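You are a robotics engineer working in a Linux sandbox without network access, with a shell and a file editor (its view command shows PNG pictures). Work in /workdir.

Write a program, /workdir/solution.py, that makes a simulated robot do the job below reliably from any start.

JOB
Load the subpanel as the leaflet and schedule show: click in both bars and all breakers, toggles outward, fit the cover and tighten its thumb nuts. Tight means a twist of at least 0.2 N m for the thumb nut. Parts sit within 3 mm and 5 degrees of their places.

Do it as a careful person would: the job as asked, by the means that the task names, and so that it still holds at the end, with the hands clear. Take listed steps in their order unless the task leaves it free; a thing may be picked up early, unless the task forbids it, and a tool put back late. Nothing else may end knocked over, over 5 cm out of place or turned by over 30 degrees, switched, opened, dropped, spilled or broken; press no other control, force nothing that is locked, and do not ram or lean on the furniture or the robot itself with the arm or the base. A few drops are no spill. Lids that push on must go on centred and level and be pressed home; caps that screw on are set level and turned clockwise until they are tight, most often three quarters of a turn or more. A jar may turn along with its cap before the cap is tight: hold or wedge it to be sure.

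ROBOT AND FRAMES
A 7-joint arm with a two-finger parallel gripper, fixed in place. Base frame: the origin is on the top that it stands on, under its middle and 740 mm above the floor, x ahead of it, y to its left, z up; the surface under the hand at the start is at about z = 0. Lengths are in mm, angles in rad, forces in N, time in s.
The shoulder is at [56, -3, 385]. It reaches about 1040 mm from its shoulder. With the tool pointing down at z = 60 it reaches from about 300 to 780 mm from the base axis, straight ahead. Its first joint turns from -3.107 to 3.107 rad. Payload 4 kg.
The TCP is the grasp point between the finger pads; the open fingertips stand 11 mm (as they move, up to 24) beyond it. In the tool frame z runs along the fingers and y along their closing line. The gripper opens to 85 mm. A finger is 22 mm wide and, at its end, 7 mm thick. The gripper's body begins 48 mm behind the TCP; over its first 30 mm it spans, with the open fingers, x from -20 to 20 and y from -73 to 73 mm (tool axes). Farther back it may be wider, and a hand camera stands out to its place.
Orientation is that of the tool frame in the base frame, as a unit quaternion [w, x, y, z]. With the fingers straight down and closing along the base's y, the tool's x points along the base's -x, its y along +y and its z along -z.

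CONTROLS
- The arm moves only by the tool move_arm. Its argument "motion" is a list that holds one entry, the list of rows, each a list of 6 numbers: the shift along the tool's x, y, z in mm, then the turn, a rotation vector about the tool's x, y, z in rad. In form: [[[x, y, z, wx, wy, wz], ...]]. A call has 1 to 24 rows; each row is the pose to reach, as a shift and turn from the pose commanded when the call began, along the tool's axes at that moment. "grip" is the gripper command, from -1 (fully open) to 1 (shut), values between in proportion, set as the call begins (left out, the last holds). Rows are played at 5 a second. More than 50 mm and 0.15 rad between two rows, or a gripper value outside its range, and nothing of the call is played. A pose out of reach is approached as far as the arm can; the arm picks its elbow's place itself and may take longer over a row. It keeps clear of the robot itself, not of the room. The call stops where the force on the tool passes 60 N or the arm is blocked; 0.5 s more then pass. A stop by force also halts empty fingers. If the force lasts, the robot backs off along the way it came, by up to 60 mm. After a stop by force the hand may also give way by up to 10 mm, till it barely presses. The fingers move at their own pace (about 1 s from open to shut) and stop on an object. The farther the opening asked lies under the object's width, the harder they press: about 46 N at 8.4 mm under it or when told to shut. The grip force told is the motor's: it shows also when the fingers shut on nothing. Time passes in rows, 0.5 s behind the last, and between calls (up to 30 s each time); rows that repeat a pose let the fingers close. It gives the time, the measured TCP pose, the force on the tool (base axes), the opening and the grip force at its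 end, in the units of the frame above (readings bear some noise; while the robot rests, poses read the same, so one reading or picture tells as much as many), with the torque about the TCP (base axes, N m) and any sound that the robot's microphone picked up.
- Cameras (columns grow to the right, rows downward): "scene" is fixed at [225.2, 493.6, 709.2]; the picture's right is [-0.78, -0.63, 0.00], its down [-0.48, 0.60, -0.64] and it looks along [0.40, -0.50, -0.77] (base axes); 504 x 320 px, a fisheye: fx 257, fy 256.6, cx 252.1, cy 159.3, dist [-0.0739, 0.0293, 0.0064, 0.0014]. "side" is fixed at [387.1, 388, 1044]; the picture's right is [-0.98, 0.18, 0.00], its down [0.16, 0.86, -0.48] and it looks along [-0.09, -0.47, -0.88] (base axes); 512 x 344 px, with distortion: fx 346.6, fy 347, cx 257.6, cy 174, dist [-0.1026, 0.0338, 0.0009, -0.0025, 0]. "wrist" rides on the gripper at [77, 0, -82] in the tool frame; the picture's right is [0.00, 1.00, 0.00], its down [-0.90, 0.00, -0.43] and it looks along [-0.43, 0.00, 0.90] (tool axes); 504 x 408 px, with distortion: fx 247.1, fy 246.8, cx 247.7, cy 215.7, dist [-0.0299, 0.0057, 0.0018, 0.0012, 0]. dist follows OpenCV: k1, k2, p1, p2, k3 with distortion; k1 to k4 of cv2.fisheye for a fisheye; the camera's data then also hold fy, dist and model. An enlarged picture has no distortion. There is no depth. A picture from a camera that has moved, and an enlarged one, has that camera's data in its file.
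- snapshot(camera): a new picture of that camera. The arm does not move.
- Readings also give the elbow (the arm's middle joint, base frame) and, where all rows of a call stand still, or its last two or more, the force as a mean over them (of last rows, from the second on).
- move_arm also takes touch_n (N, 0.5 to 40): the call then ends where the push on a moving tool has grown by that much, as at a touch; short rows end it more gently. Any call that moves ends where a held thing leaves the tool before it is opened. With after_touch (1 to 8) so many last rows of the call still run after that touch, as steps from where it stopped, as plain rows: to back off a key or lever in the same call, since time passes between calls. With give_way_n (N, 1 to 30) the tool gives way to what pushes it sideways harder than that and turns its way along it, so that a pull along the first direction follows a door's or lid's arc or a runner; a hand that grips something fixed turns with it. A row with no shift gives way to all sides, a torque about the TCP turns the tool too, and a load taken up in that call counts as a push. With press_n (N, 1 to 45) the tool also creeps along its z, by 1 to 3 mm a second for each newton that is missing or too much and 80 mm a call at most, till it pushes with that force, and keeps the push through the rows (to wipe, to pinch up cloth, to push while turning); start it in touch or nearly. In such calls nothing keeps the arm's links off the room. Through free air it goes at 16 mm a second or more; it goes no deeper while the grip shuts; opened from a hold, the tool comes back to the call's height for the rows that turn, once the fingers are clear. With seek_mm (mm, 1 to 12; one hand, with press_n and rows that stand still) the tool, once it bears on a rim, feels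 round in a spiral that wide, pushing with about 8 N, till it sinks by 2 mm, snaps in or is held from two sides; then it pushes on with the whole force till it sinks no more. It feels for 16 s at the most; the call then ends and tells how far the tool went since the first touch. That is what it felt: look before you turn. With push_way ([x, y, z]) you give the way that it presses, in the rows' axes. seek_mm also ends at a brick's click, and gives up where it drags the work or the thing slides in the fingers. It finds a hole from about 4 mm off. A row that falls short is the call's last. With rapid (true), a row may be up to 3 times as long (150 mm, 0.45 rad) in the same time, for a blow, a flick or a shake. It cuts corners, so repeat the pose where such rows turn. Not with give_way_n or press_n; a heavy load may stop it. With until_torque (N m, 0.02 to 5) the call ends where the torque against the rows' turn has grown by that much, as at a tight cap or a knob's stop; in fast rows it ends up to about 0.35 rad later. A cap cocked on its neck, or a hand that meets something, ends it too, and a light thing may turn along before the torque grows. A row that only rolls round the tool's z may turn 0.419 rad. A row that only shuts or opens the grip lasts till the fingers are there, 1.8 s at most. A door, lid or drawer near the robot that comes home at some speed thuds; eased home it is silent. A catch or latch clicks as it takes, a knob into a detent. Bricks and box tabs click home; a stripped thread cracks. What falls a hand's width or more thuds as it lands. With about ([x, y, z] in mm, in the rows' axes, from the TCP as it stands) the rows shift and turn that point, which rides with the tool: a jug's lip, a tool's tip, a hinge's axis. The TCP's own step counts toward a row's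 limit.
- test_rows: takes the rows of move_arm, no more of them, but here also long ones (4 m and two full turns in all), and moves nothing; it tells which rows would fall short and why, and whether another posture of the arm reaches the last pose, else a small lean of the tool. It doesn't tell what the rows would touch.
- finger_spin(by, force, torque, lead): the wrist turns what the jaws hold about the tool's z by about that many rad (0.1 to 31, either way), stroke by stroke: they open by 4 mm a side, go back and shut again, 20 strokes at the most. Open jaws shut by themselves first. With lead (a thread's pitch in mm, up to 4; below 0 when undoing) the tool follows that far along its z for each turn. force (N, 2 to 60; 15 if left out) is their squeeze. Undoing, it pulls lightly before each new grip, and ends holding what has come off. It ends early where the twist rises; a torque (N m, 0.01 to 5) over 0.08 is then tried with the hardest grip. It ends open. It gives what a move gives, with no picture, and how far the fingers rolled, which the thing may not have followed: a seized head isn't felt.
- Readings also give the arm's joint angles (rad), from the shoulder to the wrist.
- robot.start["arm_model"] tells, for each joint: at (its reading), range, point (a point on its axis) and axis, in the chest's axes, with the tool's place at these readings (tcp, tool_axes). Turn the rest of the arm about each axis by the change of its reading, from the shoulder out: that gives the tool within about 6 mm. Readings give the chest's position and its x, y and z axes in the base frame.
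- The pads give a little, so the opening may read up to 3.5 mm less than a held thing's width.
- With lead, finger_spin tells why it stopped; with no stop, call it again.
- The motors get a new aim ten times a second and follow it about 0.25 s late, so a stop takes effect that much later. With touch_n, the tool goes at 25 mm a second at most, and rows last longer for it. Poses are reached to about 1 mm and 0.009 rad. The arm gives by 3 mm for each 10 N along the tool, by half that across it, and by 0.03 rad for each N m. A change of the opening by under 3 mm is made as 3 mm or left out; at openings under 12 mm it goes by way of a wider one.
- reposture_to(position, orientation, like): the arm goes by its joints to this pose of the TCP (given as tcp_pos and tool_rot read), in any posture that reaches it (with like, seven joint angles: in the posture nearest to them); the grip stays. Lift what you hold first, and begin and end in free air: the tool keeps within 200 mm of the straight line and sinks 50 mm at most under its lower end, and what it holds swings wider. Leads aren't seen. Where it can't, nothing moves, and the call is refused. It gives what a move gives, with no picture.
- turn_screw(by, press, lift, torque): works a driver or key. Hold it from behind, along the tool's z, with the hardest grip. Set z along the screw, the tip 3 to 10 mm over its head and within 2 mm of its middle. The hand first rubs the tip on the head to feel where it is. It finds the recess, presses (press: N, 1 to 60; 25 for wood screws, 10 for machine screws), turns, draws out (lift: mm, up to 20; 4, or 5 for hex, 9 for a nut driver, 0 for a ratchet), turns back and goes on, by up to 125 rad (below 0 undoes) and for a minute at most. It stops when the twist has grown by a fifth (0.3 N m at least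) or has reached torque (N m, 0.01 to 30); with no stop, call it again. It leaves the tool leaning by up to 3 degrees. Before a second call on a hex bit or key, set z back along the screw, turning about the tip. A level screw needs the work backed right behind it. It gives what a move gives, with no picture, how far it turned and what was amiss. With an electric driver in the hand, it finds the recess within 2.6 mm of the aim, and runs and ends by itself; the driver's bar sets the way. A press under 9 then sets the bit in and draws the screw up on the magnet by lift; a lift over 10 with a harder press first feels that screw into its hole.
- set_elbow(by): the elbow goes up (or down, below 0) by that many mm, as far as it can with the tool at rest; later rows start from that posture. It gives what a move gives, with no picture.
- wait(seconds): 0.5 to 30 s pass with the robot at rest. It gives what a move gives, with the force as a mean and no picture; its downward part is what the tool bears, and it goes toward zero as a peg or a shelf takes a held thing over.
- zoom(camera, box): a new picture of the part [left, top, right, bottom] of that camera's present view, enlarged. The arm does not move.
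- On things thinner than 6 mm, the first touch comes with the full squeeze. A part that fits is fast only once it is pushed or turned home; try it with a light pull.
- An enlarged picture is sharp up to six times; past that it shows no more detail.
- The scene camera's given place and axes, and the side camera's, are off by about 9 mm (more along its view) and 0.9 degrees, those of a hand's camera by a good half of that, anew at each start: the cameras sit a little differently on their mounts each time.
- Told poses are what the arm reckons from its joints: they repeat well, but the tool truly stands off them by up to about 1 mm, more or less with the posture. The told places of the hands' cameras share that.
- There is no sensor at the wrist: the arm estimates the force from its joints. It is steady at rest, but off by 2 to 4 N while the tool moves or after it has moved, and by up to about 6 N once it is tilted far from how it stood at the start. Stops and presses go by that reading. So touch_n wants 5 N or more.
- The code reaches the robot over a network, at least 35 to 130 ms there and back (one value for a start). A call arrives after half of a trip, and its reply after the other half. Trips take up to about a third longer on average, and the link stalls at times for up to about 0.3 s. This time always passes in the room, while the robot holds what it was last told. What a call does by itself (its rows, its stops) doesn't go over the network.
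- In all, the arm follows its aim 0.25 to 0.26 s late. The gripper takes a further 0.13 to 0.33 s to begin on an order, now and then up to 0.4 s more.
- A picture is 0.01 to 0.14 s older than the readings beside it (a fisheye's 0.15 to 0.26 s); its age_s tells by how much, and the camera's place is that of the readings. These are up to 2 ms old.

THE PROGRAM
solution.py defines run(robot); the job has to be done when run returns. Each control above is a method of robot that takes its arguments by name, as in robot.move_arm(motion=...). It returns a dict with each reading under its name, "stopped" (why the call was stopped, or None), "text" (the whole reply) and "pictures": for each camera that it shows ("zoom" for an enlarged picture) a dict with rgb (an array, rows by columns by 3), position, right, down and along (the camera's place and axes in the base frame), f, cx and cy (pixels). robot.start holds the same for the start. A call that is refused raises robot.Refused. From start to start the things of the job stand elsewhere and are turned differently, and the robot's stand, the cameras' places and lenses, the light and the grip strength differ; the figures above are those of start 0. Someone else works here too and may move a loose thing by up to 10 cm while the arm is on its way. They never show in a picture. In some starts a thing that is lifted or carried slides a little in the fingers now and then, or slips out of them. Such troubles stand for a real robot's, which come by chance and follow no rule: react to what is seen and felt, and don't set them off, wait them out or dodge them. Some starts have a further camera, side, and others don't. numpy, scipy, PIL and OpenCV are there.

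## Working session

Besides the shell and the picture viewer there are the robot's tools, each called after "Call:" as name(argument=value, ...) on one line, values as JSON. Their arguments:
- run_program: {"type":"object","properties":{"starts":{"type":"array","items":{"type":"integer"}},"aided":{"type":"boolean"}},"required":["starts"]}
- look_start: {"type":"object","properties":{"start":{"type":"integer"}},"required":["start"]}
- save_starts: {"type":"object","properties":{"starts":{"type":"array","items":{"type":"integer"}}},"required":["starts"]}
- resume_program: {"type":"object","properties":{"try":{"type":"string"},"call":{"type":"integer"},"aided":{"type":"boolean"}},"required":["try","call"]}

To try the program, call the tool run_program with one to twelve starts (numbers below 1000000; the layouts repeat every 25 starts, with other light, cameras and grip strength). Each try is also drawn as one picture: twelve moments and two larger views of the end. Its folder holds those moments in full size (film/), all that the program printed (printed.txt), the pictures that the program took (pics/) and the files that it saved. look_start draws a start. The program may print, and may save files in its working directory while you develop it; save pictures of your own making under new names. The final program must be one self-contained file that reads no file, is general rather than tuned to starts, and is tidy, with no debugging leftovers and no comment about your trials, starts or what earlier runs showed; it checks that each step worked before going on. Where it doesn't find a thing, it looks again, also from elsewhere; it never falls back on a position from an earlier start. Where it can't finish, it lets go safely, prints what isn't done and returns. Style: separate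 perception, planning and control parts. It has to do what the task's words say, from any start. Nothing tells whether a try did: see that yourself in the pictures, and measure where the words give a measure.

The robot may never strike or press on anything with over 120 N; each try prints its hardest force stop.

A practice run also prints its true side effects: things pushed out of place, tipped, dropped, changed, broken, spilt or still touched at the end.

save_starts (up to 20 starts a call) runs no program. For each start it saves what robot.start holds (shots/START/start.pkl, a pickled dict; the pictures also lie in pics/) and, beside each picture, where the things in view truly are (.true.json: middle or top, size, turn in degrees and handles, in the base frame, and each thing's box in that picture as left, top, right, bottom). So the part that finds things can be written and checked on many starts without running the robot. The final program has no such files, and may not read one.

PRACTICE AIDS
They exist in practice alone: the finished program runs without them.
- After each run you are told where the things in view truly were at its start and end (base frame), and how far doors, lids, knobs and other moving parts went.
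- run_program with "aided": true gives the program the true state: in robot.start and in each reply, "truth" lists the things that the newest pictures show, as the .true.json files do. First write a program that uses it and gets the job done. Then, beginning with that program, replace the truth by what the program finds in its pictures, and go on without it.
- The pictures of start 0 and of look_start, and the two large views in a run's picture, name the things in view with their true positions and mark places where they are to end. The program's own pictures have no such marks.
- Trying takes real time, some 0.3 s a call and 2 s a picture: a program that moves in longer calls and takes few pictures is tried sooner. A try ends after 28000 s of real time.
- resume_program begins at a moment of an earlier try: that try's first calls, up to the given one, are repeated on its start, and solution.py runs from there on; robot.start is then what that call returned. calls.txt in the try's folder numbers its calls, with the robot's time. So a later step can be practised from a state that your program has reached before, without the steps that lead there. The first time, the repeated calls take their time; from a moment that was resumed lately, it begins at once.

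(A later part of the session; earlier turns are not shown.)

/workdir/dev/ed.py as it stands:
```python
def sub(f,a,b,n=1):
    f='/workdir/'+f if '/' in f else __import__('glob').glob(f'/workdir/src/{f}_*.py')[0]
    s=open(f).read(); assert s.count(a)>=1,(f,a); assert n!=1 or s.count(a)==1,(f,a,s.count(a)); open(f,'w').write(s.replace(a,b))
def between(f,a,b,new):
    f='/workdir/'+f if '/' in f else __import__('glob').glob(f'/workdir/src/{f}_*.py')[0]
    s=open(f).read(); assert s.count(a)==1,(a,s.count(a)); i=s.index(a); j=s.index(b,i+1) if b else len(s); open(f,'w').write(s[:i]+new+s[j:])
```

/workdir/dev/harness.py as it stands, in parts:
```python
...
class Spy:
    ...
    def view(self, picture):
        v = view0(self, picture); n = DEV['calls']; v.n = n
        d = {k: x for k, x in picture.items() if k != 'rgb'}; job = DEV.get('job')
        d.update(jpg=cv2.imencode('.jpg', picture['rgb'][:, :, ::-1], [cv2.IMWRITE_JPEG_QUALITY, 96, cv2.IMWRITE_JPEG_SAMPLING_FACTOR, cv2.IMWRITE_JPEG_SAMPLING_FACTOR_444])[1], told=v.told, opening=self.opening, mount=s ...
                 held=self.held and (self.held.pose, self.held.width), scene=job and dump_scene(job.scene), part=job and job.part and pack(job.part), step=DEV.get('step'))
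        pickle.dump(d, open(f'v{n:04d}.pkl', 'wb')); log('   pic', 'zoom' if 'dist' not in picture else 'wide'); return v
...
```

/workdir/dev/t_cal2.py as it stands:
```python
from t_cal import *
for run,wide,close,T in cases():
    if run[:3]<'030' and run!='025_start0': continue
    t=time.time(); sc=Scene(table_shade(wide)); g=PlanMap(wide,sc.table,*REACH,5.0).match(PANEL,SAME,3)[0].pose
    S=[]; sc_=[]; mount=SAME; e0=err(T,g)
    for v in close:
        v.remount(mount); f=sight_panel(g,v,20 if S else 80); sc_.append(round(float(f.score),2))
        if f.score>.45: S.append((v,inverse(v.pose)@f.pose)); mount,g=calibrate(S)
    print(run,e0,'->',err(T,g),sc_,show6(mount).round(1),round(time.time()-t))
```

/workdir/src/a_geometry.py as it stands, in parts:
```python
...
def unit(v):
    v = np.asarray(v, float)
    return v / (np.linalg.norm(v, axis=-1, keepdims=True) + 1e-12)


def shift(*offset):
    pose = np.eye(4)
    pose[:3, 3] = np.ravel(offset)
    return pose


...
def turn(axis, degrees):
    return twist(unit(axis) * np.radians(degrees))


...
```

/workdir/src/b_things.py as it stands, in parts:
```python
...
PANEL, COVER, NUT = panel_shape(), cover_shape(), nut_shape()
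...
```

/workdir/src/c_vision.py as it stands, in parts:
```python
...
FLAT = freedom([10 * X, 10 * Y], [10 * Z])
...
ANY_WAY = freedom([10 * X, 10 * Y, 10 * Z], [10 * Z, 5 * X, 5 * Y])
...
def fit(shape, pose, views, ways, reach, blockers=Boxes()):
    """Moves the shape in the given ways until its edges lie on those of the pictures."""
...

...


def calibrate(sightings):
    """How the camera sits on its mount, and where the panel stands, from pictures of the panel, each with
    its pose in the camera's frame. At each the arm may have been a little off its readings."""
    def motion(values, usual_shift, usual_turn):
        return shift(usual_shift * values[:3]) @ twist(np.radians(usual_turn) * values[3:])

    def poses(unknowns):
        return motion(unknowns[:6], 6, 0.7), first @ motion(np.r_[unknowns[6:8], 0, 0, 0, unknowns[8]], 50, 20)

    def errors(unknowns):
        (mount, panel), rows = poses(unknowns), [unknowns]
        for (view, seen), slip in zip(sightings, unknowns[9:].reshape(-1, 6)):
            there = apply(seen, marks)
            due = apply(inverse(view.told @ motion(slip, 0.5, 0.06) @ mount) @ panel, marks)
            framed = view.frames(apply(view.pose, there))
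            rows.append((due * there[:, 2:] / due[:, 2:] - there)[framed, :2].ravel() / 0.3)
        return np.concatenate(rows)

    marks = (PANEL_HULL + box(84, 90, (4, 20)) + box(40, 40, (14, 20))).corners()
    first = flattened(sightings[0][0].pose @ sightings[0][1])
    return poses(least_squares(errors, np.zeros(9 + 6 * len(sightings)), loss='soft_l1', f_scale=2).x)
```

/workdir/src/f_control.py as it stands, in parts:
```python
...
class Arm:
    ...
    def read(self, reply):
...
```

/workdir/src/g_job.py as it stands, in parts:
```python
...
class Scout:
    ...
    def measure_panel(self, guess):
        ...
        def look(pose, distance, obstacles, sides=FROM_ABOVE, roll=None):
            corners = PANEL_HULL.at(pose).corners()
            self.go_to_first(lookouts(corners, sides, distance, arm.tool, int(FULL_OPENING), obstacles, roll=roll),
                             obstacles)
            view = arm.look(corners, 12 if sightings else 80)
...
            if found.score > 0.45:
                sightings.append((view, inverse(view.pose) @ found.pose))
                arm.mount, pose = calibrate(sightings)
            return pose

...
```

```bash
cd /workdir && cat > /tmp/e.py <<'E'
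exec(open('/workdir/dev/ed.py').read())
between('c', "def sight_panel(guess, view, reach, yaws=(0,)):", "def calibrate(", '''def sight_panel(guess, view, reach):
    """The panel as one picture shows it, within `reach` of the guess and either way round. Its slots
    repeat, so the fit begins at many places, and the best of these go on."""
    steps, fits = np.arange(-reach, reach + 1, 20), []
    starts = [guess @ shift(x, y, 0) for x, y in itertools.product(steps, steps)]
    for ways, window, keep in ((FLAT, 12, 5), (ANY_WAY, 6, 4), (ANY_WAY, 4, 1)):
        fits = sorted((fit(PANEL, start, [view], ways, window) for start in starts), key=lambda each: -each.weight)[:keep]
        starts = [shift(depth * unit(view.eye - guess[:3, 3])) @ each.pose @ turn(Z, yaw)
                  for each in fits for depth in (-12, 0, 12) for yaw in (0, 180)]
    return fits[0]


''')
sub('c', "least_squares(errors, np.zeros(9 + 6 * len(sightings))).x", "least_squares(errors, np.zeros(9 + 6 * len(sightings)), loss='soft_l1', f_scale=2).x")
sub('g', "found = sight_panel(pose, view, 20) if sightings else sight_panel(pose, view, 80, (0, 180))", "found = sight_panel(pose, view, 20 if sightings else 80)")
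sub('dev/t_cal2.py', "f=sight_panel(g,v,20) if S else sight_panel(g,v,80,(0,180))", "f=sight_panel(g,v,20 if S else 80)")
E
python /tmp/e.py; python dev/t_cal2.py
```

```text
025_start0 [  -3.1   26.2 -179.6] -> [ 0.7 -0.   0.4] [0.84, 0.8, 0.8, 0.82] [ 0.3  1.3  0.9  0.4  0.3 -0.1] 20
030_start10 [ -5.    0.  178.3] -> [-0.4 -0.7 -0.2] [0.78, 0.77, 0.75, 0.8] [3.4 4.5 3.9 0.  0.  0.2] 19
030_start11 [ -4.2   8.5 179.3] -> [-0.1  0.8 -0.2] [0.79, 0.73, 0.71, 0.78] [-0.2  3.4  0.3  0.2  0.3 -0.5] 18
030_start14 [   3.    -0.9 -179.7] -> [ 0.9  0.5 -0.6] [0.64, 0.63, 0.63, 0.72] [-1.4 -4.7 -6.4  0.1  0.2  0.5] 19
030_start21 [  0.   45.  176.2] -> [ 0.6 -0.1  0.2] [0.82, 0.79, 0.78, 0.83] [-2.5  7.1 -4.4 -0.5 -0.3 -1. ] 19
030_start24 [  1.   -0.1 179.5] -> [-0.4 -0.1 -0.4] [0.84, 0.78, 0.76, 0.79] [-4.7 -0.2  4.2 -0.2  0.1  0.2] 19
030_start4 [  -0.    -5.  -179.6] -> [ 1.  -0.7 -0.4] [0.79, 0.74, 0.75, 0.8] [-1.6 -3.3 -7.8 -0.   0.3  0.4] 18
031_start2 [-1. -3. -2.] -> [0.7 0.4 0.2] [0.66, 0.67, 0.57, 0.63] [-0.   1.7 12.8  0.4  0.1  0.1] 19
031_start29 [  -5.    -5.  -179.6] -> [ 0.4 -0.3 -0.1] [0.84, 0.78, 0.78, 0.84] [ 3.8 -0.2 -1.2  0.1  0.6  0.1] 19
031_start3 [  2.    2.  179.3] -> [-0.1 -0.5  0.1] [0.75, 0.68, 0.8, 0.77] [ 5.4  1.6  6.5 -0.3 -0.4  0.3] 19
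031_start35 [   5.    -5.  -177.5] -> [0.1 0.7 0.1] [0.76, 0.76, 0.74, 0.79] [-1.5 -1.2  2.7  0.3 -0.1 -0. ] 18
031_start36 [ -4.2  15.6 179.3] -> [ 0.4  0.9 -0.1] [0.83, 0.77, 0.76, 0.83] [ 2.2  4.2  0.9 -0.4  0.1 -0.7] 18
031_start46 [  0.    5.  178.3] -> [-0.6  0.1 -0.3] [0.82, 0.79, 0.78, 0.85] [-0.8  0.4  5.5 -0.1  0.  -0.3] 19
031_start49 [   7.3   24.7 -176.3] -> [-0.3  0.7 -0.5] [0.71, 0.72, 0.69, 0.78] [-3.7  1.6 15.9 -0.  -0.6  0.5] 18
031_start5 [  -5.    -5.  -179.6] -> [-0.6 -0.  -0.6] [0.76, 0.71, 0.69, 0.73] [ 3.4 -1.5 -4.7  0.3  0.2  0.3] 18
033_start101 [  4.7  17.1 179.3] -> [ 0.3 -0.9  0.2] [0.74, 0.72, 0.77, 0.76] [ 0.2  0.8  5.8 -0.2 -0.6  0.3] 17
033_start102 [ -1.   57.  178.3] -> [1.1 0.2 1. ] [0.69, 0.62, 0.59, 0.63] [ -3.1   1.7 -10.3  -0.4   0.3  -0.9] 17
033_start106 [-0. -4. -2.] -> [ 0.3  0.1 -0.1] [0.75, 0.67, 0.65, 0.72] [ 0.8 -2.5 -0.5  0.2 -0.2  0.6] 18
033_start107 [  -6.     1.  -179.6] -> [-0.2  0.   0.4] [0.69, 0.71, 0.68, 0.73] [ 0.7  3.6  3.5  0.2  0.3 -0.4] 19
033_start112 [  -3.9    3.1 -178.5] -> [ 0.5 -0.5  0.1] [0.8, 0.79, 0.74, 0.83] [ 3.1  4.5 -0.1  0.   0.1 -0.1] 19
033_start117 [   5.    -0.  -179.6] -> [ 0.4  0.1 -0. ] [0.84, 0.8, 0.79, 0.85] [-4.  -0.2 11.4  0.3 -0.   0.2] 20
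033_start122 [  -9.9    3.3 -179.5] -> [-0.6 -1.  -0.2] [0.77, 0.7, 0.66, 0.75] [ 2.   1.5 -3.8 -0.3 -0.   0.5] 20
```

```bash
cd /workdir && ls && wc -l src/*.py && cat dev/cfg.py && cat dev/tail.py && cat dev/harness.py | head -150
```

```text
data
dev
pics
runs
shots
solution.py
src
src_031
start0
tmp
   212 src/a_geometry.py
   320 src/b_things.py
   247 src/c_vision.py
   365 src/d_search.py
   337 src/e_plan.py
   141 src/f_control.py
   460 src/g_job.py
  2082 total
CFG=dict(cut=60,extra='/workdir/dev/x_drop.py',tag='a',fills=[0,2,3,4,5,6,8,10])
# ---------------- development harness ----------------
import sys, time, pickle, os, traceback, glob
np.set_printoptions(precision=2, suppress=True, linewidth=220)
exec(open('/workdir/dev/harness.py').read())
CFG = {}
exec(open('/workdir/dev/cfg.py').read())
_run = run
DEV = dict(calls=0, t=0.0, pic=0, depth=0)
def s6(T): return np.r_[T[:3, 3], np.degrees(rotvec(T))].round(1)
def log(*a): LOG.write(f"{DEV['calls']:4d} {DEV['t']:6.0f} " + ' '.join(str(x) for x in a) + '\n')
class Spy:
    def __init__(s, robot): s._r = robot; s.start = robot.start; s.Refused = robot.Refused
    def __getattr__(s, name):
        f = getattr(s._r, name)
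        def call(**kw):
            try: r = f(**kw)
            except s.Refused as e: log('REFUSED', name, e); raise
            DEV['calls'] += 1; DEV['t'] = r.get('time', DEV['t'])
            if 'truth' in r: DEV['truth'] = r['truth']
            if 'tcp_pos' in r and name not in ('snapshot', 'zoom'):
                extra = [l[:170] for l in r['text'].split('\n') if not l.startswith(('time', 'tcp_pos', 'tool_rot', 'ft_force', 'torque', 'opening', 'finger_force', 'joint', 'elbow', 'chest', 'mean f'))]
                extra = [l.replace('out of reach, approached as far as the arm can:','OOR').replace("the force on the tool changed by as much as was asked; the commanded pose now lies on the row's line, as far along as the tool got", 'touch') for l in extra]
                o = {k: (np.round(v, 2) if k != 'push_way' else '') for k, v in kw.items() if k != 'motion'}
                log('   .', name if name != 'move_arm' else len(kw['motion'][0]), *[f'{k}={v}' for k, v in o.items()], 'p', np.array(r['tcp_pos']), 'F', np.array(r['ft_force']), 'Tz', r['torque'][2], 'op', r['opening'], 'q', np.array(r['joint angles']).round(1), 'el', round(r['elbow'][2]), *extra)
            return r
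        return call
def pack(p): return dict(model=MODELS.index(p.model), pose=p.pose, score=p.score, misfits={KINDS.index(k): v for k, v in p.misfits.items()}, grain=p.grain, screws=p.screws)
def unpack(d): return Part(MODELS[d['model']], d['pose'], d['score'], {KINDS[k]: v for k, v in d['misfits'].items()}, d['grain'], d['screws'])
def dump_scene(sc):
    return sc and dict(table=sc.table, panel=sc.panel, boards={(0 if k is LEAFLET else 1): v for k, v in sc.boards.items()}, loose=[pack(p) for p in sc.loose], fitted=[pack(p) for p in sc.fitted])
def load_scene(d):
    sc = Scene(d['table']); sc.panel = d['panel']; sc.boards = {(LEAFLET, SCHEDULE_BOARD)[k]: v for k, v in d['boards'].items()}
    sc.loose = [unpack(p) for p in d['loose']]; sc.fitted = [unpack(p) for p in d['fitted']]; return sc
def desc(p, sc=None):
    if p is None: return 'None'
    up = 'xyz'[abs(p.pose[2, :3]).argmax()]; up = ('+' if p.pose[2, 'xyz'.index(up)] > 0 else '-') + up
    m = sorted(p.misfits.values())
    return f"<{p.kind.name[:9]} {p.middle.round().astype(int)} {up} s={p.score:.2f} g={p.grain:.1f}" + (f" mis={m[0]:.2f}/{m[1]:.2f}" if len(m) > 1 else f" scr={p.screws:.1f}" if p.model in BARS else '') + '>'
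def wrap(cls, name, before=None, after=None):
    f = getattr(cls, name)
    def g(self, *a, **k):
        if before: log(name, before(self, *a, **k))
        t = time.process_time(); r = f(self, *a, **k)
        if after: log(name, '->', after(self, r, *a, **k), f'cpu={time.process_time() - t:.1f}')
        return r
    setattr(cls, name, g)
def install_spies():
    global fit
    view0 = Arm.view
    def view(self, picture):
        v = view0(self, picture); n = DEV['calls']; v.n = n
        d = {k: x for k, x in picture.items() if k != 'rgb'}; job = DEV.get('job')
        d.update(jpg=cv2.imencode('.jpg', picture['rgb'][:, :, ::-1], [cv2.IMWRITE_JPEG_QUALITY, 96, cv2.IMWRITE_JPEG_SAMPLING_FACTOR, cv2.IMWRITE_JPEG_SAMPLING_FACTOR_444])[1], told=v.told, opening=self.opening, mount=self.mount, truth=DEV.get('truth'),
                 held=self.held and (self.held.pose, self.held.width), scene=job and dump_scene(job.scene), part=job and job.part and pack(job.part), step=DEV.get('step'))
        pickle.dump(d, open(f'v{n:04d}.pkl', 'wb')); log('   pic', 'zoom' if 'dist' not in picture else 'wide'); return v
    Arm.view = view
    fit0 = fit
    def fit(shape, pose, views, ways, reach, blockers=Boxes()):
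        r = fit0(shape, pose, views, ways, reach, blockers); who = sys._getframe(1).f_code.co_name
        if who not in ('judge', 'score_part', 'fit_in_hand', 'sight_panel', 'find_boards', '<listcomp>', '<genexpr>'): log('   fit', who, f's={r.score:.2f} seen={r.seen:.2f}', s6(inverse(pose) @ r.pose))
        return r
    global fit_in_hand, calibrate, sight_panel
    cal0, sp0 = calibrate, sight_panel
    def calibrate(s):
        r = cal0(s); log('   cal', len(s), s6(r[0]), s6(r[1])); return r
    def sight_panel(g, v, *a):
        r = sp0(g, v, *a); log('   sight', f's={r.score:.2f} seen={r.seen:.2f}', s6(inverse(g) @ r.pose)); return r
    fih = fit_in_hand
    def fit_in_hand(shape, grip, up, view, blockers):
        r, slid = fih(shape, grip, up, view, blockers); pose = view.tool @ inverse(grip.pose)
        log('   in_hand', f's={r.score:.2f} seen={r.seen:.2f} w={r.weight:.0f}', s6(shift(-shape.middle) @ inverse(pose) @ r.pose @ shift(shape.middle)), 'SLID' * bool(slid)); return r, slid
    def save(self, place):
        k = PLACES.index(place); DEV['step'] = k
        pickle.dump(dict(scene=dump_scene(self.scene), mount=self.arm.mount, offs=self.arm.camera_offsets, lens=self.arm.lens_picture, calls=DEV['calls']), open(f'state{k:02d}.pkl', 'wb'))
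        if k >= CFG.get('stop', 99): raise Missing('dev stop')
        return f'===== {k} {place.kind.name} {place.where}'
    wrap(Job, 'fill', save)
    wrap(Scout, 'survey', None, lambda s, r: f'{len(s.scene.boards)} boards\n' + '\n'.join(desc(p) for p in s.scene.loose))
    wrap(Scout, 'measure_panel', None, lambda s, r, *a: (r, s6(s.arm.mount), r and s6(s.scene.panel)))
    wrap(Scout, 'inspect', lambda s, p: desc(p), lambda s, r, p: desc(r))
    wrap(Scout, 'tour', lambda s, *a: '')
    wrap(Scene, 'track', None, lambda s, r, v: 'gone ' + ' '.join(desc(p) for p in r))
    wrap(Scene, 'search', None, lambda s, r, *a, **k: len(s.loose))
    tilt = lambda T: round(np.degrees(np.arccos(np.clip(-T[2, 2], -1, 1))))
    wrap(Job, 'pick_up', lambda s, p, *a: desc(p), lambda s, r, *a: f'w={s.arm.held.width:.0f} tilt={tilt(s.arm.tool)}')
    wrap(Job, 'carry', None, lambda s, r, *a: f'place={r[1]} tilt={tilt(s.arm.tool)}')
    wrap(Job, 'twist', None, lambda s, r, nut, g, length, od: f'{r} len={length} od={od} z={s.arm.tool[2,3]:.1f}')
    for n in ('set_down', 'install', 'recover'): wrap(Job, n, lambda s, *a: '')
    wrap(Job, 'let_go', lambda s, *a, **k: f'snaps={s.arm.snaps} pops={s.arm.pops}')
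    err0 = Setback.__init__
    def err(self, *a):
        if a and a[0] != 'there is no clear route': log('SETBACK', *a)
        else: log('   noroute')
        err0(self, *a)
    Setback.__init__ = err
def run(robot):
    global LOG
    globals()['print'] = lambda *a: (log('PRINT', *a), sys.stdout.write(' '.join(map(str, a))[:CFG.get('cut', 150)] + '\n'))
    LOG = open('log.txt', 'w', buffering=1); install_spies(); t0 = time.time()
    init0 = Job.__init__
    def init(self, arm): init0(self, arm); DEV['job'] = self; arm.lens_picture = robot.start['pictures']['wrist']
    Job.__init__ = init
    if 'resume' in CFG:
        def when(folder, k): return next(float(l.split()[1]) for l in open(f'/workdir/runs/{folder}/log.txt') if f'fill ===== {k} ' in l)
        folder, k = min(CFG['resume'], key=lambda c: abs(when(*c) - robot.start['time'])); st = pickle.load(open(f'/workdir/runs/{folder}/state{k:02d}.pkl', 'rb')); DEV['calls'] = st['calls']
        robot.start['pictures'] = {'wrist': st['lens']}
        def survey(self): self.scene = load_scene(st['scene']); self.arm.mount = st['mount']; self.arm.camera_offsets = st['offs']
        Scout.survey = survey
        fill0 = Job.complete; Job.complete = lambda self, place: fill0(self, place) if PLACES.index(place) >= k else None
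    if 'offset' in CFG:
        lower0 = Job.lower; rng = np.random.default_rng(1)
        Job.lower = lambda self, target, *a: lower0(self, shift(CFG['offset'] * (self.part.model is not KNOB) * heading(rng.uniform(0, 360))) @ target, *a)
    if 'extra' in CFG: exec(open(CFG['extra']).read(), globals())
    if 'skip' in CFG:
        fill1 = Job.complete; Job.complete = lambda self, place: fill1(self, place) if PLACES.index(place) not in CFG['skip'] else None
    try: _run(Spy(robot))
    except Exception: log(traceback.format_exc()); print('CRASH', traceback.format_exc()[-500:])
    print(f"step {DEV.get('step')} t={DEV['t']:.0f} real={time.time() - t0:.0f}")
```

```bash
cd /workdir && cat src/g_job.py
```

```text
# ======================================================================================
# Control: looking round
# ======================================================================================

class Scout:
    """Takes the hand clear of everything from pose to pose, and the camera to what must be seen."""
    TALL = STAND + box(2000, 2000, (0, 325))        # nothing on the worktop is higher
    BEHIND = box(670, (180, 540), (0, 320))         # where the boards stand, in the panel's frame
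    LOOKS = [(380, 0, -2.2), (220, 0, -2.2), (300, 36, None), (220, 0, -0.7), (220, 0, 0.7), (300, -36, None), (220, 0, 2.2), (380, 0, 2.2)]

    def __init__(self, arm):
        self.arm, self.scene, self.part = arm, None, None       # `part` is the one in hand
        self.unseen = Boxes()                                   # room to keep out of for now
        self.failed = []                                        # poses of the tool at which a grip did not work

    def obstacles(self):
        known = self.scene and self.scene.panel is not None
        return self.scene.solids(without=self.part) + self.unseen if known else self.TALL

    def route(self, goal, obstacles=None):
        body = hand(int(round(self.arm.opening)))
        if self.arm.held:
            body += self.part.model.shape.body.at(inverse(self.arm.held.pose))
        return plan_route(self.arm.tool, goal, body, self.obstacles() if obstacles is None else obstacles)

    def go(self, goal, obstacles=None):
        self.arm.follow(self.route(goal, obstacles))

    def go_to_first(self, goals, obstacles=None):
        """Takes the hand to the first of these poses that it can get to, and tells which that is."""
        for k, goal in enumerate(goals[:10]):
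            try:
                route = self.route(goal, obstacles)
            except Setback:
                continue
            self.arm.follow(route)
            return k
        raise Setback('the hand cannot get there')

    def go_to_see(self, points, distance, sides=FROM_ABOVE, without=None):
        self.go_to_first(lookouts(points, sides, distance, self.arm.tool, int(round(self.arm.opening)),
                                  self.obstacles(), self.scene.solids(without=without)))

    def survey(self):
        """Finds the panel, the boards and the parts."""
        arm, views = self.arm, []
        arm.slide(shift(max(0, 395 - arm.tool[2, 3]) * Z) @ arm.tool @ twist(arm.joints[6] / 3 * Z), 45)
        for distance in (480, 580):
            for swing in np.linspace(-105, 93, 7)[::-1 if arm.tool[1, 3] > 0 else 1]:
                self.go(overlook(swing, distance), self.TALL)
                views.append(arm.look())
            self.scene = Scene(table_shade(views))
            if any(self.measure_panel(guess) for guess in self.scene.panel_guesses(views)):
                break
        else:
            raise Setback('the panel is not to be seen')
        for view in views:
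            view.remount(arm.mount)
        self.find_boards(views)
        views += self.tour()
        self.scene.find_boards(views)
        self.scene.search(views, *self.scene.region(), MODELS)

    def find_boards(self, views):
        """Finds the leaflet and the schedule in these pictures, or else in more, taken from their front."""
        panel = self.scene.panel
        self.scene.find_boards(views)
        self.unseen = self.BEHIND.at(panel)
        for x in (-350, 0, 350):
            if len(self.scene.boards) < 2:
                with suppress(Setback):
                    self.go_to_see(apply(panel, [x, 300, 120] + 80 * CUBE), 450, facing(-panel[:3, 1]))
                    views.append(self.arm.look())
                    self.scene.find_boards(views)
        self.unseen = Boxes()

    def measure_panel(self, guess):
        """Tells whether the panel is near the guess. If so, looks at it from near and far and with the hand
        turned every way, which also tells how the camera sits on its mount."""
        arm, sightings = self.arm, []

        def look(pose, distance, obstacles, sides=FROM_ABOVE, roll=None):
            corners = PANEL_HULL.at(pose).corners()
            self.go_to_first(lookouts(corners, sides, distance, arm.tool, int(FULL_OPENING), obstacles, roll=roll),
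                             obstacles)
            view = arm.look(corners, 12 if sightings else 80)
            found = sight_panel(pose, view, 20 if sightings else 80)
            if found.score > 0.45:
                sightings.append((view, inverse(view.pose) @ found.pose))
                arm.mount, pose = calibrate(sightings)
            return pose

        with suppress(Setback):
            guess = look(guess, 470, self.TALL)
        if not sightings:
            return False
        low = STAND + box(2000, 2000, (0, 90)) + self.BEHIND.at(guess)
        for distance, slant, roll in self.LOOKS:
            way = slanted(slant, guess[:3, 0])
            with suppress(Setback):
                guess = look(guess, distance, low, [(side, 5 * np.linalg.norm(side - way)) for side, _ in FROM_ABOVE], roll)
        self.scene.panel = guess
        return True

    def tour(self, sides=FROM_ABOVE):
        """Pictures that between them show the whole worktop from above."""
        unseen, views = self.scene.ground(), []
        blockers = self.scene.fixtures() + PANEL_HULL.at(self.scene.panel)
        for _ in range(18):
            apart = np.linalg.norm(unseen[:, None] - unseen, axis=2)
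            gain = (apart < 170).sum(1) / (np.linalg.norm(unseen - self.arm.tool[:3, 3], axis=1) + 100)
            if not len(unseen):
                break
            apart = apart[gain.argmax()]
            done = apart < 90
            with suppress(Setback):
                self.go_to_see(unseen[apart < 170], 340, sides)
                views.append(self.arm.look())
                done |= covered(views[-1], unseen, blockers)
            unseen = unseen[~done]
        return views

    def inspect(self, part):
        """Looks closely at a part and round it; returns what lies there now, if anything."""
        corners, middle = part.body.corners(), part.middle
        self.go_to_see(corners, 380 if part.model is PLATE else 260, without=part)
        views = [self.arm.look(), self.arm.look(corners, 25)]
        now = self.update(views, middle)
        if now and now.model in BARS:
            for side in (1, -1):
                if now.screws < 0.8:
                    with suppress(Setback):
                        self.go_to_see(now.body.corners(), 240, facing(side * now.pose[:3, 2]), without=now)
                        views.append(self.arm.look(now.body.corners()))
                        self.scene.track(views[1:])
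        return now

    def update(self, views, spot, reach=130):
        self.scene.track(views)
        self.scene.search(views, spot - reach, spot + reach, MODELS[1:], thorough=True)
        near = [part for part in self.scene.loose if np.linalg.norm((part.middle - spot)[:2]) < 30]
        return max(near, key=lambda part: part.score, default=None)

    def find(self, kind):
        """A loose part of this kind that a close look has just borne out."""
        for attempt in range(3):
            passed = []
            while candidates := [part for part in self.scene.candidates(kind, doubtful=attempt > 0)
                                 if all(np.linalg.norm(part.middle - spot) > 20 for spot in passed)]:
                part = min(candidates, key=lambda each: 6 * each.misfits.get(kind, 1) + self.effort(each))
                passed.append(part.middle)
                part = self.inspect(part)
                if part and part.kind is kind and part.sharp:
                    return part
            views = self.tour([(slanted(25, heading(120 * attempt)), 0.0)] + [(way, 1 + cost) for way, cost in FROM_ABOVE])
            self.scene.track(views)
            self.scene.search(views, *self.scene.region(), MODELS, thorough=attempt > 0)
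        raise Missing(f'no {kind.name} is to be seen')

    def effort(self, part):
        """How hard a part is to take, by the room round it, how well it was seen, and earlier failures."""
        cramped = min(grip_costs(part.pose, part.model.grips, self.scene.solids(without=part)).min(), 5)
        failures = sum(np.linalg.norm(tool[:3, 3] - part.middle) < 50 for tool in self.failed)
        return cramped - 4 * part.score + 2 * failures


# ======================================================================================
# Control: the job
# ======================================================================================

class Job(Scout):
    ATTEMPTS = 12
    NUDGES = [(0, 0), (0, -0.8), (0, 0.8), (0.8, 0), (-0.8, 0), (1.3, -1.3), (-1.3, -1.3), (1.3, 1.3), (-1.3, 1.3)]

    def __init__(self, arm):
        super().__init__(arm)
        self.view = None        # the last picture of the part in hand
        self.nut = None         # where the nut that was set on last will be once it is tight

    def complete(self, place):
        self.fill(place)
        self.reseat()
        if place.kind is THUMB_NUT:
            self.tighten(self.scene.fitted[-1])

    def fill(self, place):
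        """Brings a part of the right kind to its place and makes it fast, with several attempts."""
        for _ in range(self.ATTEMPTS):
            try:
                self.bring(self.find(place.kind), place)
                return
            except Missing:
                raise
            except Setback as setback:
                print(f'{place.kind.name}, {place.where}: {setback}; trying again')
                self.recover()
        raise Setback(f'the {place.kind.name} would not go to its place')

    def bring(self, part, place):
        for _ in range(5):
            transfer = Transfer(self.scene, part, place)
            self.pick_up(part, transfer)
            target, is_place = self.carry(transfer)
            if is_place:
                return self.install(place, target)
            unsure = self.arm.held.play
            self.set_down(target)
            if unsure:
                part = self.find(place.kind)
        raise Setback('it could not be turned the right way')

    def pick_up(self, part, transfer):
        grips = transfer.grips(part)
        if not grips:
            raise Setback('there is no room for the fingers')
        grips.sort(key=lambda grip: sum(max(difference(part.pose @ grip.pose, tool)) < 12 for tool in self.failed))
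        self.take(part, grips)
        self.arm.slide(shift(20 * Z) @ self.arm.aim, 10)

    def take(self, part, grips, in_panel=False):
        """Closes the fingers on a part, with the first of these grips that the hand can get to."""
        arm = self.arm
        arm.set_fingers(grips[0].opening(in_panel))
        grip = grips[self.go_to_first([part.pose @ grip.pose @ shift(-APPROACH * Z) for grip in grips])]
        arm.set_fingers(grip.opening(in_panel))
        self.failed.append(part.pose @ grip.pose)
        view = arm.look(part.body.corners())
        found = fit(part.model.shape, part.pose, [view], NEARLY_FLAT, 5, self.scene.solids(without=part))
        if found.score < 0.3:
            raise Setback('it is no longer where it was')
        part.pose = found.pose
        tool = part.pose @ grip.pose
        arm.slide(tool @ shift(-APPROACH * Z))
        if arm.touch(tool, 12, 5.0):
            arm.back_off()
            raise Setback('the fingers met something')
        arm.settle(tool, 0.8)
        arm.set_fingers(0)
        if not grip.width - 4 < arm.opening < grip.width + grip.play + 3:
            arm.set_fingers(grip.opening(in_panel))
            arm.back_off()
            raise Setback('the fingers did not close on it as they should')
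        self.failed.pop()
        taken = inverse(part.pose) @ arm.tool
        self.part, arm.held = part, replace(grip, pose=shift(taken[:3, 3] - grip.pose[:3, 3]) @ grip.pose)

    def carry(self, transfer):
        """Takes the part to hover over its next stop; returns that, and whether it is the part's place."""
        for _ in range(4):
            target, is_place = self.hover(transfer)
            if self.arm.held.play or self.check_hold(target):
                return target, is_place
        raise Setback('it keeps sliding in the fingers')

    def hover(self, transfer):
        targets = transfer.targets(self.arm.held)
        return targets[self.go_to_first([shift((self.part.model.hover if is_place else 25) * Z) @ target
                                         @ self.arm.held.pose for target, is_place in targets])]

    def check_hold(self, target):
        """Measures how the part lies in the fingers, and tells whether it has stayed put; if not, this grip
        no longer serves to fit it. What lies behind it can mislead, so bad news gets a second look."""
        arm = self.arm
        found, slid = self.measure_hold(target)
        if slid or found.score < 0.3:
            self.go_to_first([shift(apply(turn(Z, bearing(target[:3, 0]) + angle), [9, 11, 14])) @ arm.aim
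                              for angle in range(0, 360, 90)] + [arm.aim])
            found, slid = self.measure_hold(target)
        if found.score < 0.25:
            raise Setback('it cannot be made out in the fingers')
        arm.held.pose = inverse(found.pose) @ self.view.tool
        arm.held.firm &= not slid
        return not slid

    def measure_hold(self, target):
        """Fits the part in hand to a picture that also shows where it is to go."""
        arm, part, shape = self.arm, self.part, self.part.model.shape
        poses = (arm.tool @ inverse(arm.held.pose), target)
        self.view = arm.look(np.vstack([shape.body.at(pose).corners() for pose in poses]), 45)
        return fit_in_hand(shape, arm.held, part.pose[2, :3], self.view, self.scene.solids(without=part))

    def set_down(self, target):
        tool = target @ self.arm.held.pose
        self.arm.slide(shift(max(self.arm.tool[2, 3] - tool[2, 3], 3) * Z) @ tool)
        self.arm.touch(shift(-12 * Z) @ tool)
        self.part.pose = target
        self.let_go()

    def let_go(self, in_panel=False):
        self.arm.ease()
        self.arm.set_fingers(self.arm.held.opening(in_panel))
        self.part = None
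        self.arm.back_off()

    def install(self, place, target):
        arm, part, scene = self.arm, self.part, self.scene
        reference = LOADED if part.model in (PLATE, KNOB) else PANEL
        hiding = solid(part.model.shape.body.at(arm.tool @ inverse(arm.held.pose)),
                       *(each.body for each in scene.fitted if reference is PANEL or each.model not in BREAKERS))
        panel = fit(reference, scene.panel, [self.view], ALMOST_FIXED, 2.5, hiding).pose
        seen = panel @ inverse(scene.panel) @ target
        if part.model is PLATE:
            self.seat_cover(seen)
        elif part.model is KNOB:
            self.start_nut(seen)
        else:
            self.click_in(seen, panel)
        part.pose = target
        scene.loose.remove(part)
        scene.fitted.append(part)
        scene.move_panel(panel)
        self.let_go(in_panel=True)

    def lower(self, target, clear, home, axes):
        """Lowers the part from `clear` mm above its place, a little aside each time, and yields
        whenever it has come within `home` mm of it."""
        arm, seat = self.arm, target @ self.arm.held.pose
        for nudge in self.NUDGES:
            aside = axes[:3, :2] @ nudge
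            arm.settle(shift(aside + clear * Z) @ seat)
            arm.touch(shift(aside - 2 * Z) @ seat)
            if arm.tool[2, 3] - seat[2, 3] >= home:
                arm.press(10, seek_mm=3)
            if arm.tool[2, 3] - seat[2, 3] < home:
                yield seat
            arm.ease()
            arm.slide(shift((seat[2, 3] + clear - arm.aim[2, 3]) * Z) @ arm.aim)
        arm.slide(shift(self.part.model.hover * Z) @ seat)
        raise Setback('it does not go in')

    def click_in(self, target, panel):
        arm, snaps = self.arm, self.arm.snaps
        seat = shift(-1.5 * panel[:3, 1] * (self.part.model in BREAKERS)) @ target @ arm.held.pose
        arm.slide(shift(self.part.model.hover * Z) @ seat)
        if arm.touch(shift(9 * Z) @ seat, 10, 5.0):
            arm.slide(shift(self.part.model.hover * Z) @ seat)
            raise Setback('something is in its way')
        for _ in self.lower(target, 7, 3, panel):
            if self.press_home(snaps):
                return

    def press_home(self, snaps):
        """Presses ever harder until a snap is heard beyond so many; tells whether one was."""
        for force in (32, 45):
            if self.arm.snaps == snaps:
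                self.arm.press(force)
        return self.arm.snaps > snaps

    def reseat(self):
        """Presses the fitted parts home again, the nearest first, while one is known to have come loose."""
        arm, here = self.arm, self.arm.tool[:3, 3]
        for part in sorted(self.scene.fitted[:-1], key=lambda each: np.linalg.norm(each.middle - here)):
            if not arm.pops:
                return
            grips = [grip for grip in part.model.grips if grip.firm]
            costs = grip_costs(part.pose, grips, self.scene.solids(without=part), True)[0]
            self.take(part, [grips[k] for k in np.argsort(costs)], in_panel=True)
            arm.pops -= self.press_home(arm.snaps)
            self.let_go(in_panel=True)
        arm.pops = 0

    def seat_cover(self, target):
        for _ in self.lower(target, 22, 2, target):
            return self.arm.press(12)

    def start_nut(self, target):
        """Sets a nut over the stud's tip, down to where the thread begins."""
        next(self.lower(target, 19, 10, target))
        self.nut = frame((self.arm.tool @ inverse(self.arm.held.pose))[:3, 3] * (X + Y) + target[2, 3] * Z, X, Z)

    def tighten(self, part):
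        """Turns the nut down its thread, stroke by stroke, until it is tight."""
        arm, turned = self.arm, 0.0
        grip, length = plan_strokes(self.nut, self.scene.solids(without=part))
        self.go(self.nut @ grip.pose @ shift(-APPROACH * Z))
        try:
            while turned < THREAD + 6:
                start = shift(max(THREAD - turned, 0) * Z) @ self.nut
                arm.settle(start @ grip.pose, 0.9)
                arm.set_fingers(0)
                if arm.opening < grip.width - 4:
                    raise Setback('the nut is not on its stud')
                if self.twist(start, grip, length, turned > THREAD + 0.3):
                    return
                turned += length / 360
                arm.set_fingers(grip.opening())
                arm.play(stroke(start, grip, length, 0))
            raise Setback('the nut does not get tight')
        finally:
            arm.set_fingers(grip.opening())
            arm.back_off()

    def twist(self, nut, grip, length, overdue):
        """One clockwise stroke, in single steps wherever the nut resists; tells whether it is tight.
        A tight nut stays behind, and its corners force the jaws apart: that takes about 0.5 N m."""
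        arm, angle = self.arm, 0.0
        while angle < length - 8 and (overdue or arm.play(stroke(nut, grip, angle, length), until_torque=0.3)):
            angle = max(angle, (10 - bearing((inverse(nut) @ arm.tool @ inverse(grip.pose))[:3, 0])) % 360 - 10)
            narrowest = arm.opening
            for tool in stroke(nut, grip, angle, min(angle + 60, length)):
                arm.play([tool, tool])
                narrowest = min(narrowest, arm.opening)
                if arm.opening > narrowest + 1.1:
                    return True
            angle += 60
        return False

    def recover(self):
        """Gets the hand free after a setback: a part in it is set aside, one that fell is looked for."""
        for attempt in range(3):
            if self.arm.held:
                with suppress(Setback):
                    self.set_aside(by_touch=attempt > 0)
        if self.arm.held:
            raise Setback('the hand cannot get rid of a part')
        if self.part:
            with suppress(Setback):
                self.look_for_fallen()

    def set_aside(self, by_touch):
        transfer = Transfer(self.scene, self.part, None)
        if by_touch:
            self.arm.touch(shift(40 * Z) @ self.arm.aim, 20, 5.0)
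        self.set_down((self.hover if by_touch else self.carry)(transfer)[0])

    def look_for_fallen(self):
        spot = self.arm.tool[:3, 3] * (X + Y)
        self.scene.loose.remove(self.part)
        self.part = None
        self.arm.set_fingers(self.arm.opening + 20)
        self.go_to_see(spot + 60 * CUBE * (X + Y) + 10 * Z, 330)
        self.arm.set_fingers(FULL_OPENING)
        self.update([self.arm.look()], spot, 250)

    def stand_clear(self):
        """Lowers onto whatever is below anything that is still in hand, and takes the hand up and away."""
        arm = self.arm
        if arm.held:
            with suppress(Setback):
                arm.touch(shift(-arm.tool[2, 3] * Z) @ arm.tool)
                self.let_go()
        try:
            self.go(overlook(np.clip(bearing(arm.tool[:3, 3] - SHOULDER), -90, 90)))
        except Setback:
            arm.touch(shift(max(200 - arm.tool[2, 3], 0) * Z) @ arm.tool, 15, 5.0)


def run(robot):
    job, todo = Job(Arm(robot)), list(PLACES)
    try:
        job.survey()
        while todo:
            job.complete(todo[0])
            todo.pop(0)
    except Setback as setback:
        print(f'Stopped: {setback}. Not done:', '; '.join(f'{place.kind.name} ({place.where})' for place in todo))
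    with suppress(Setback):
        job.stand_clear()
```

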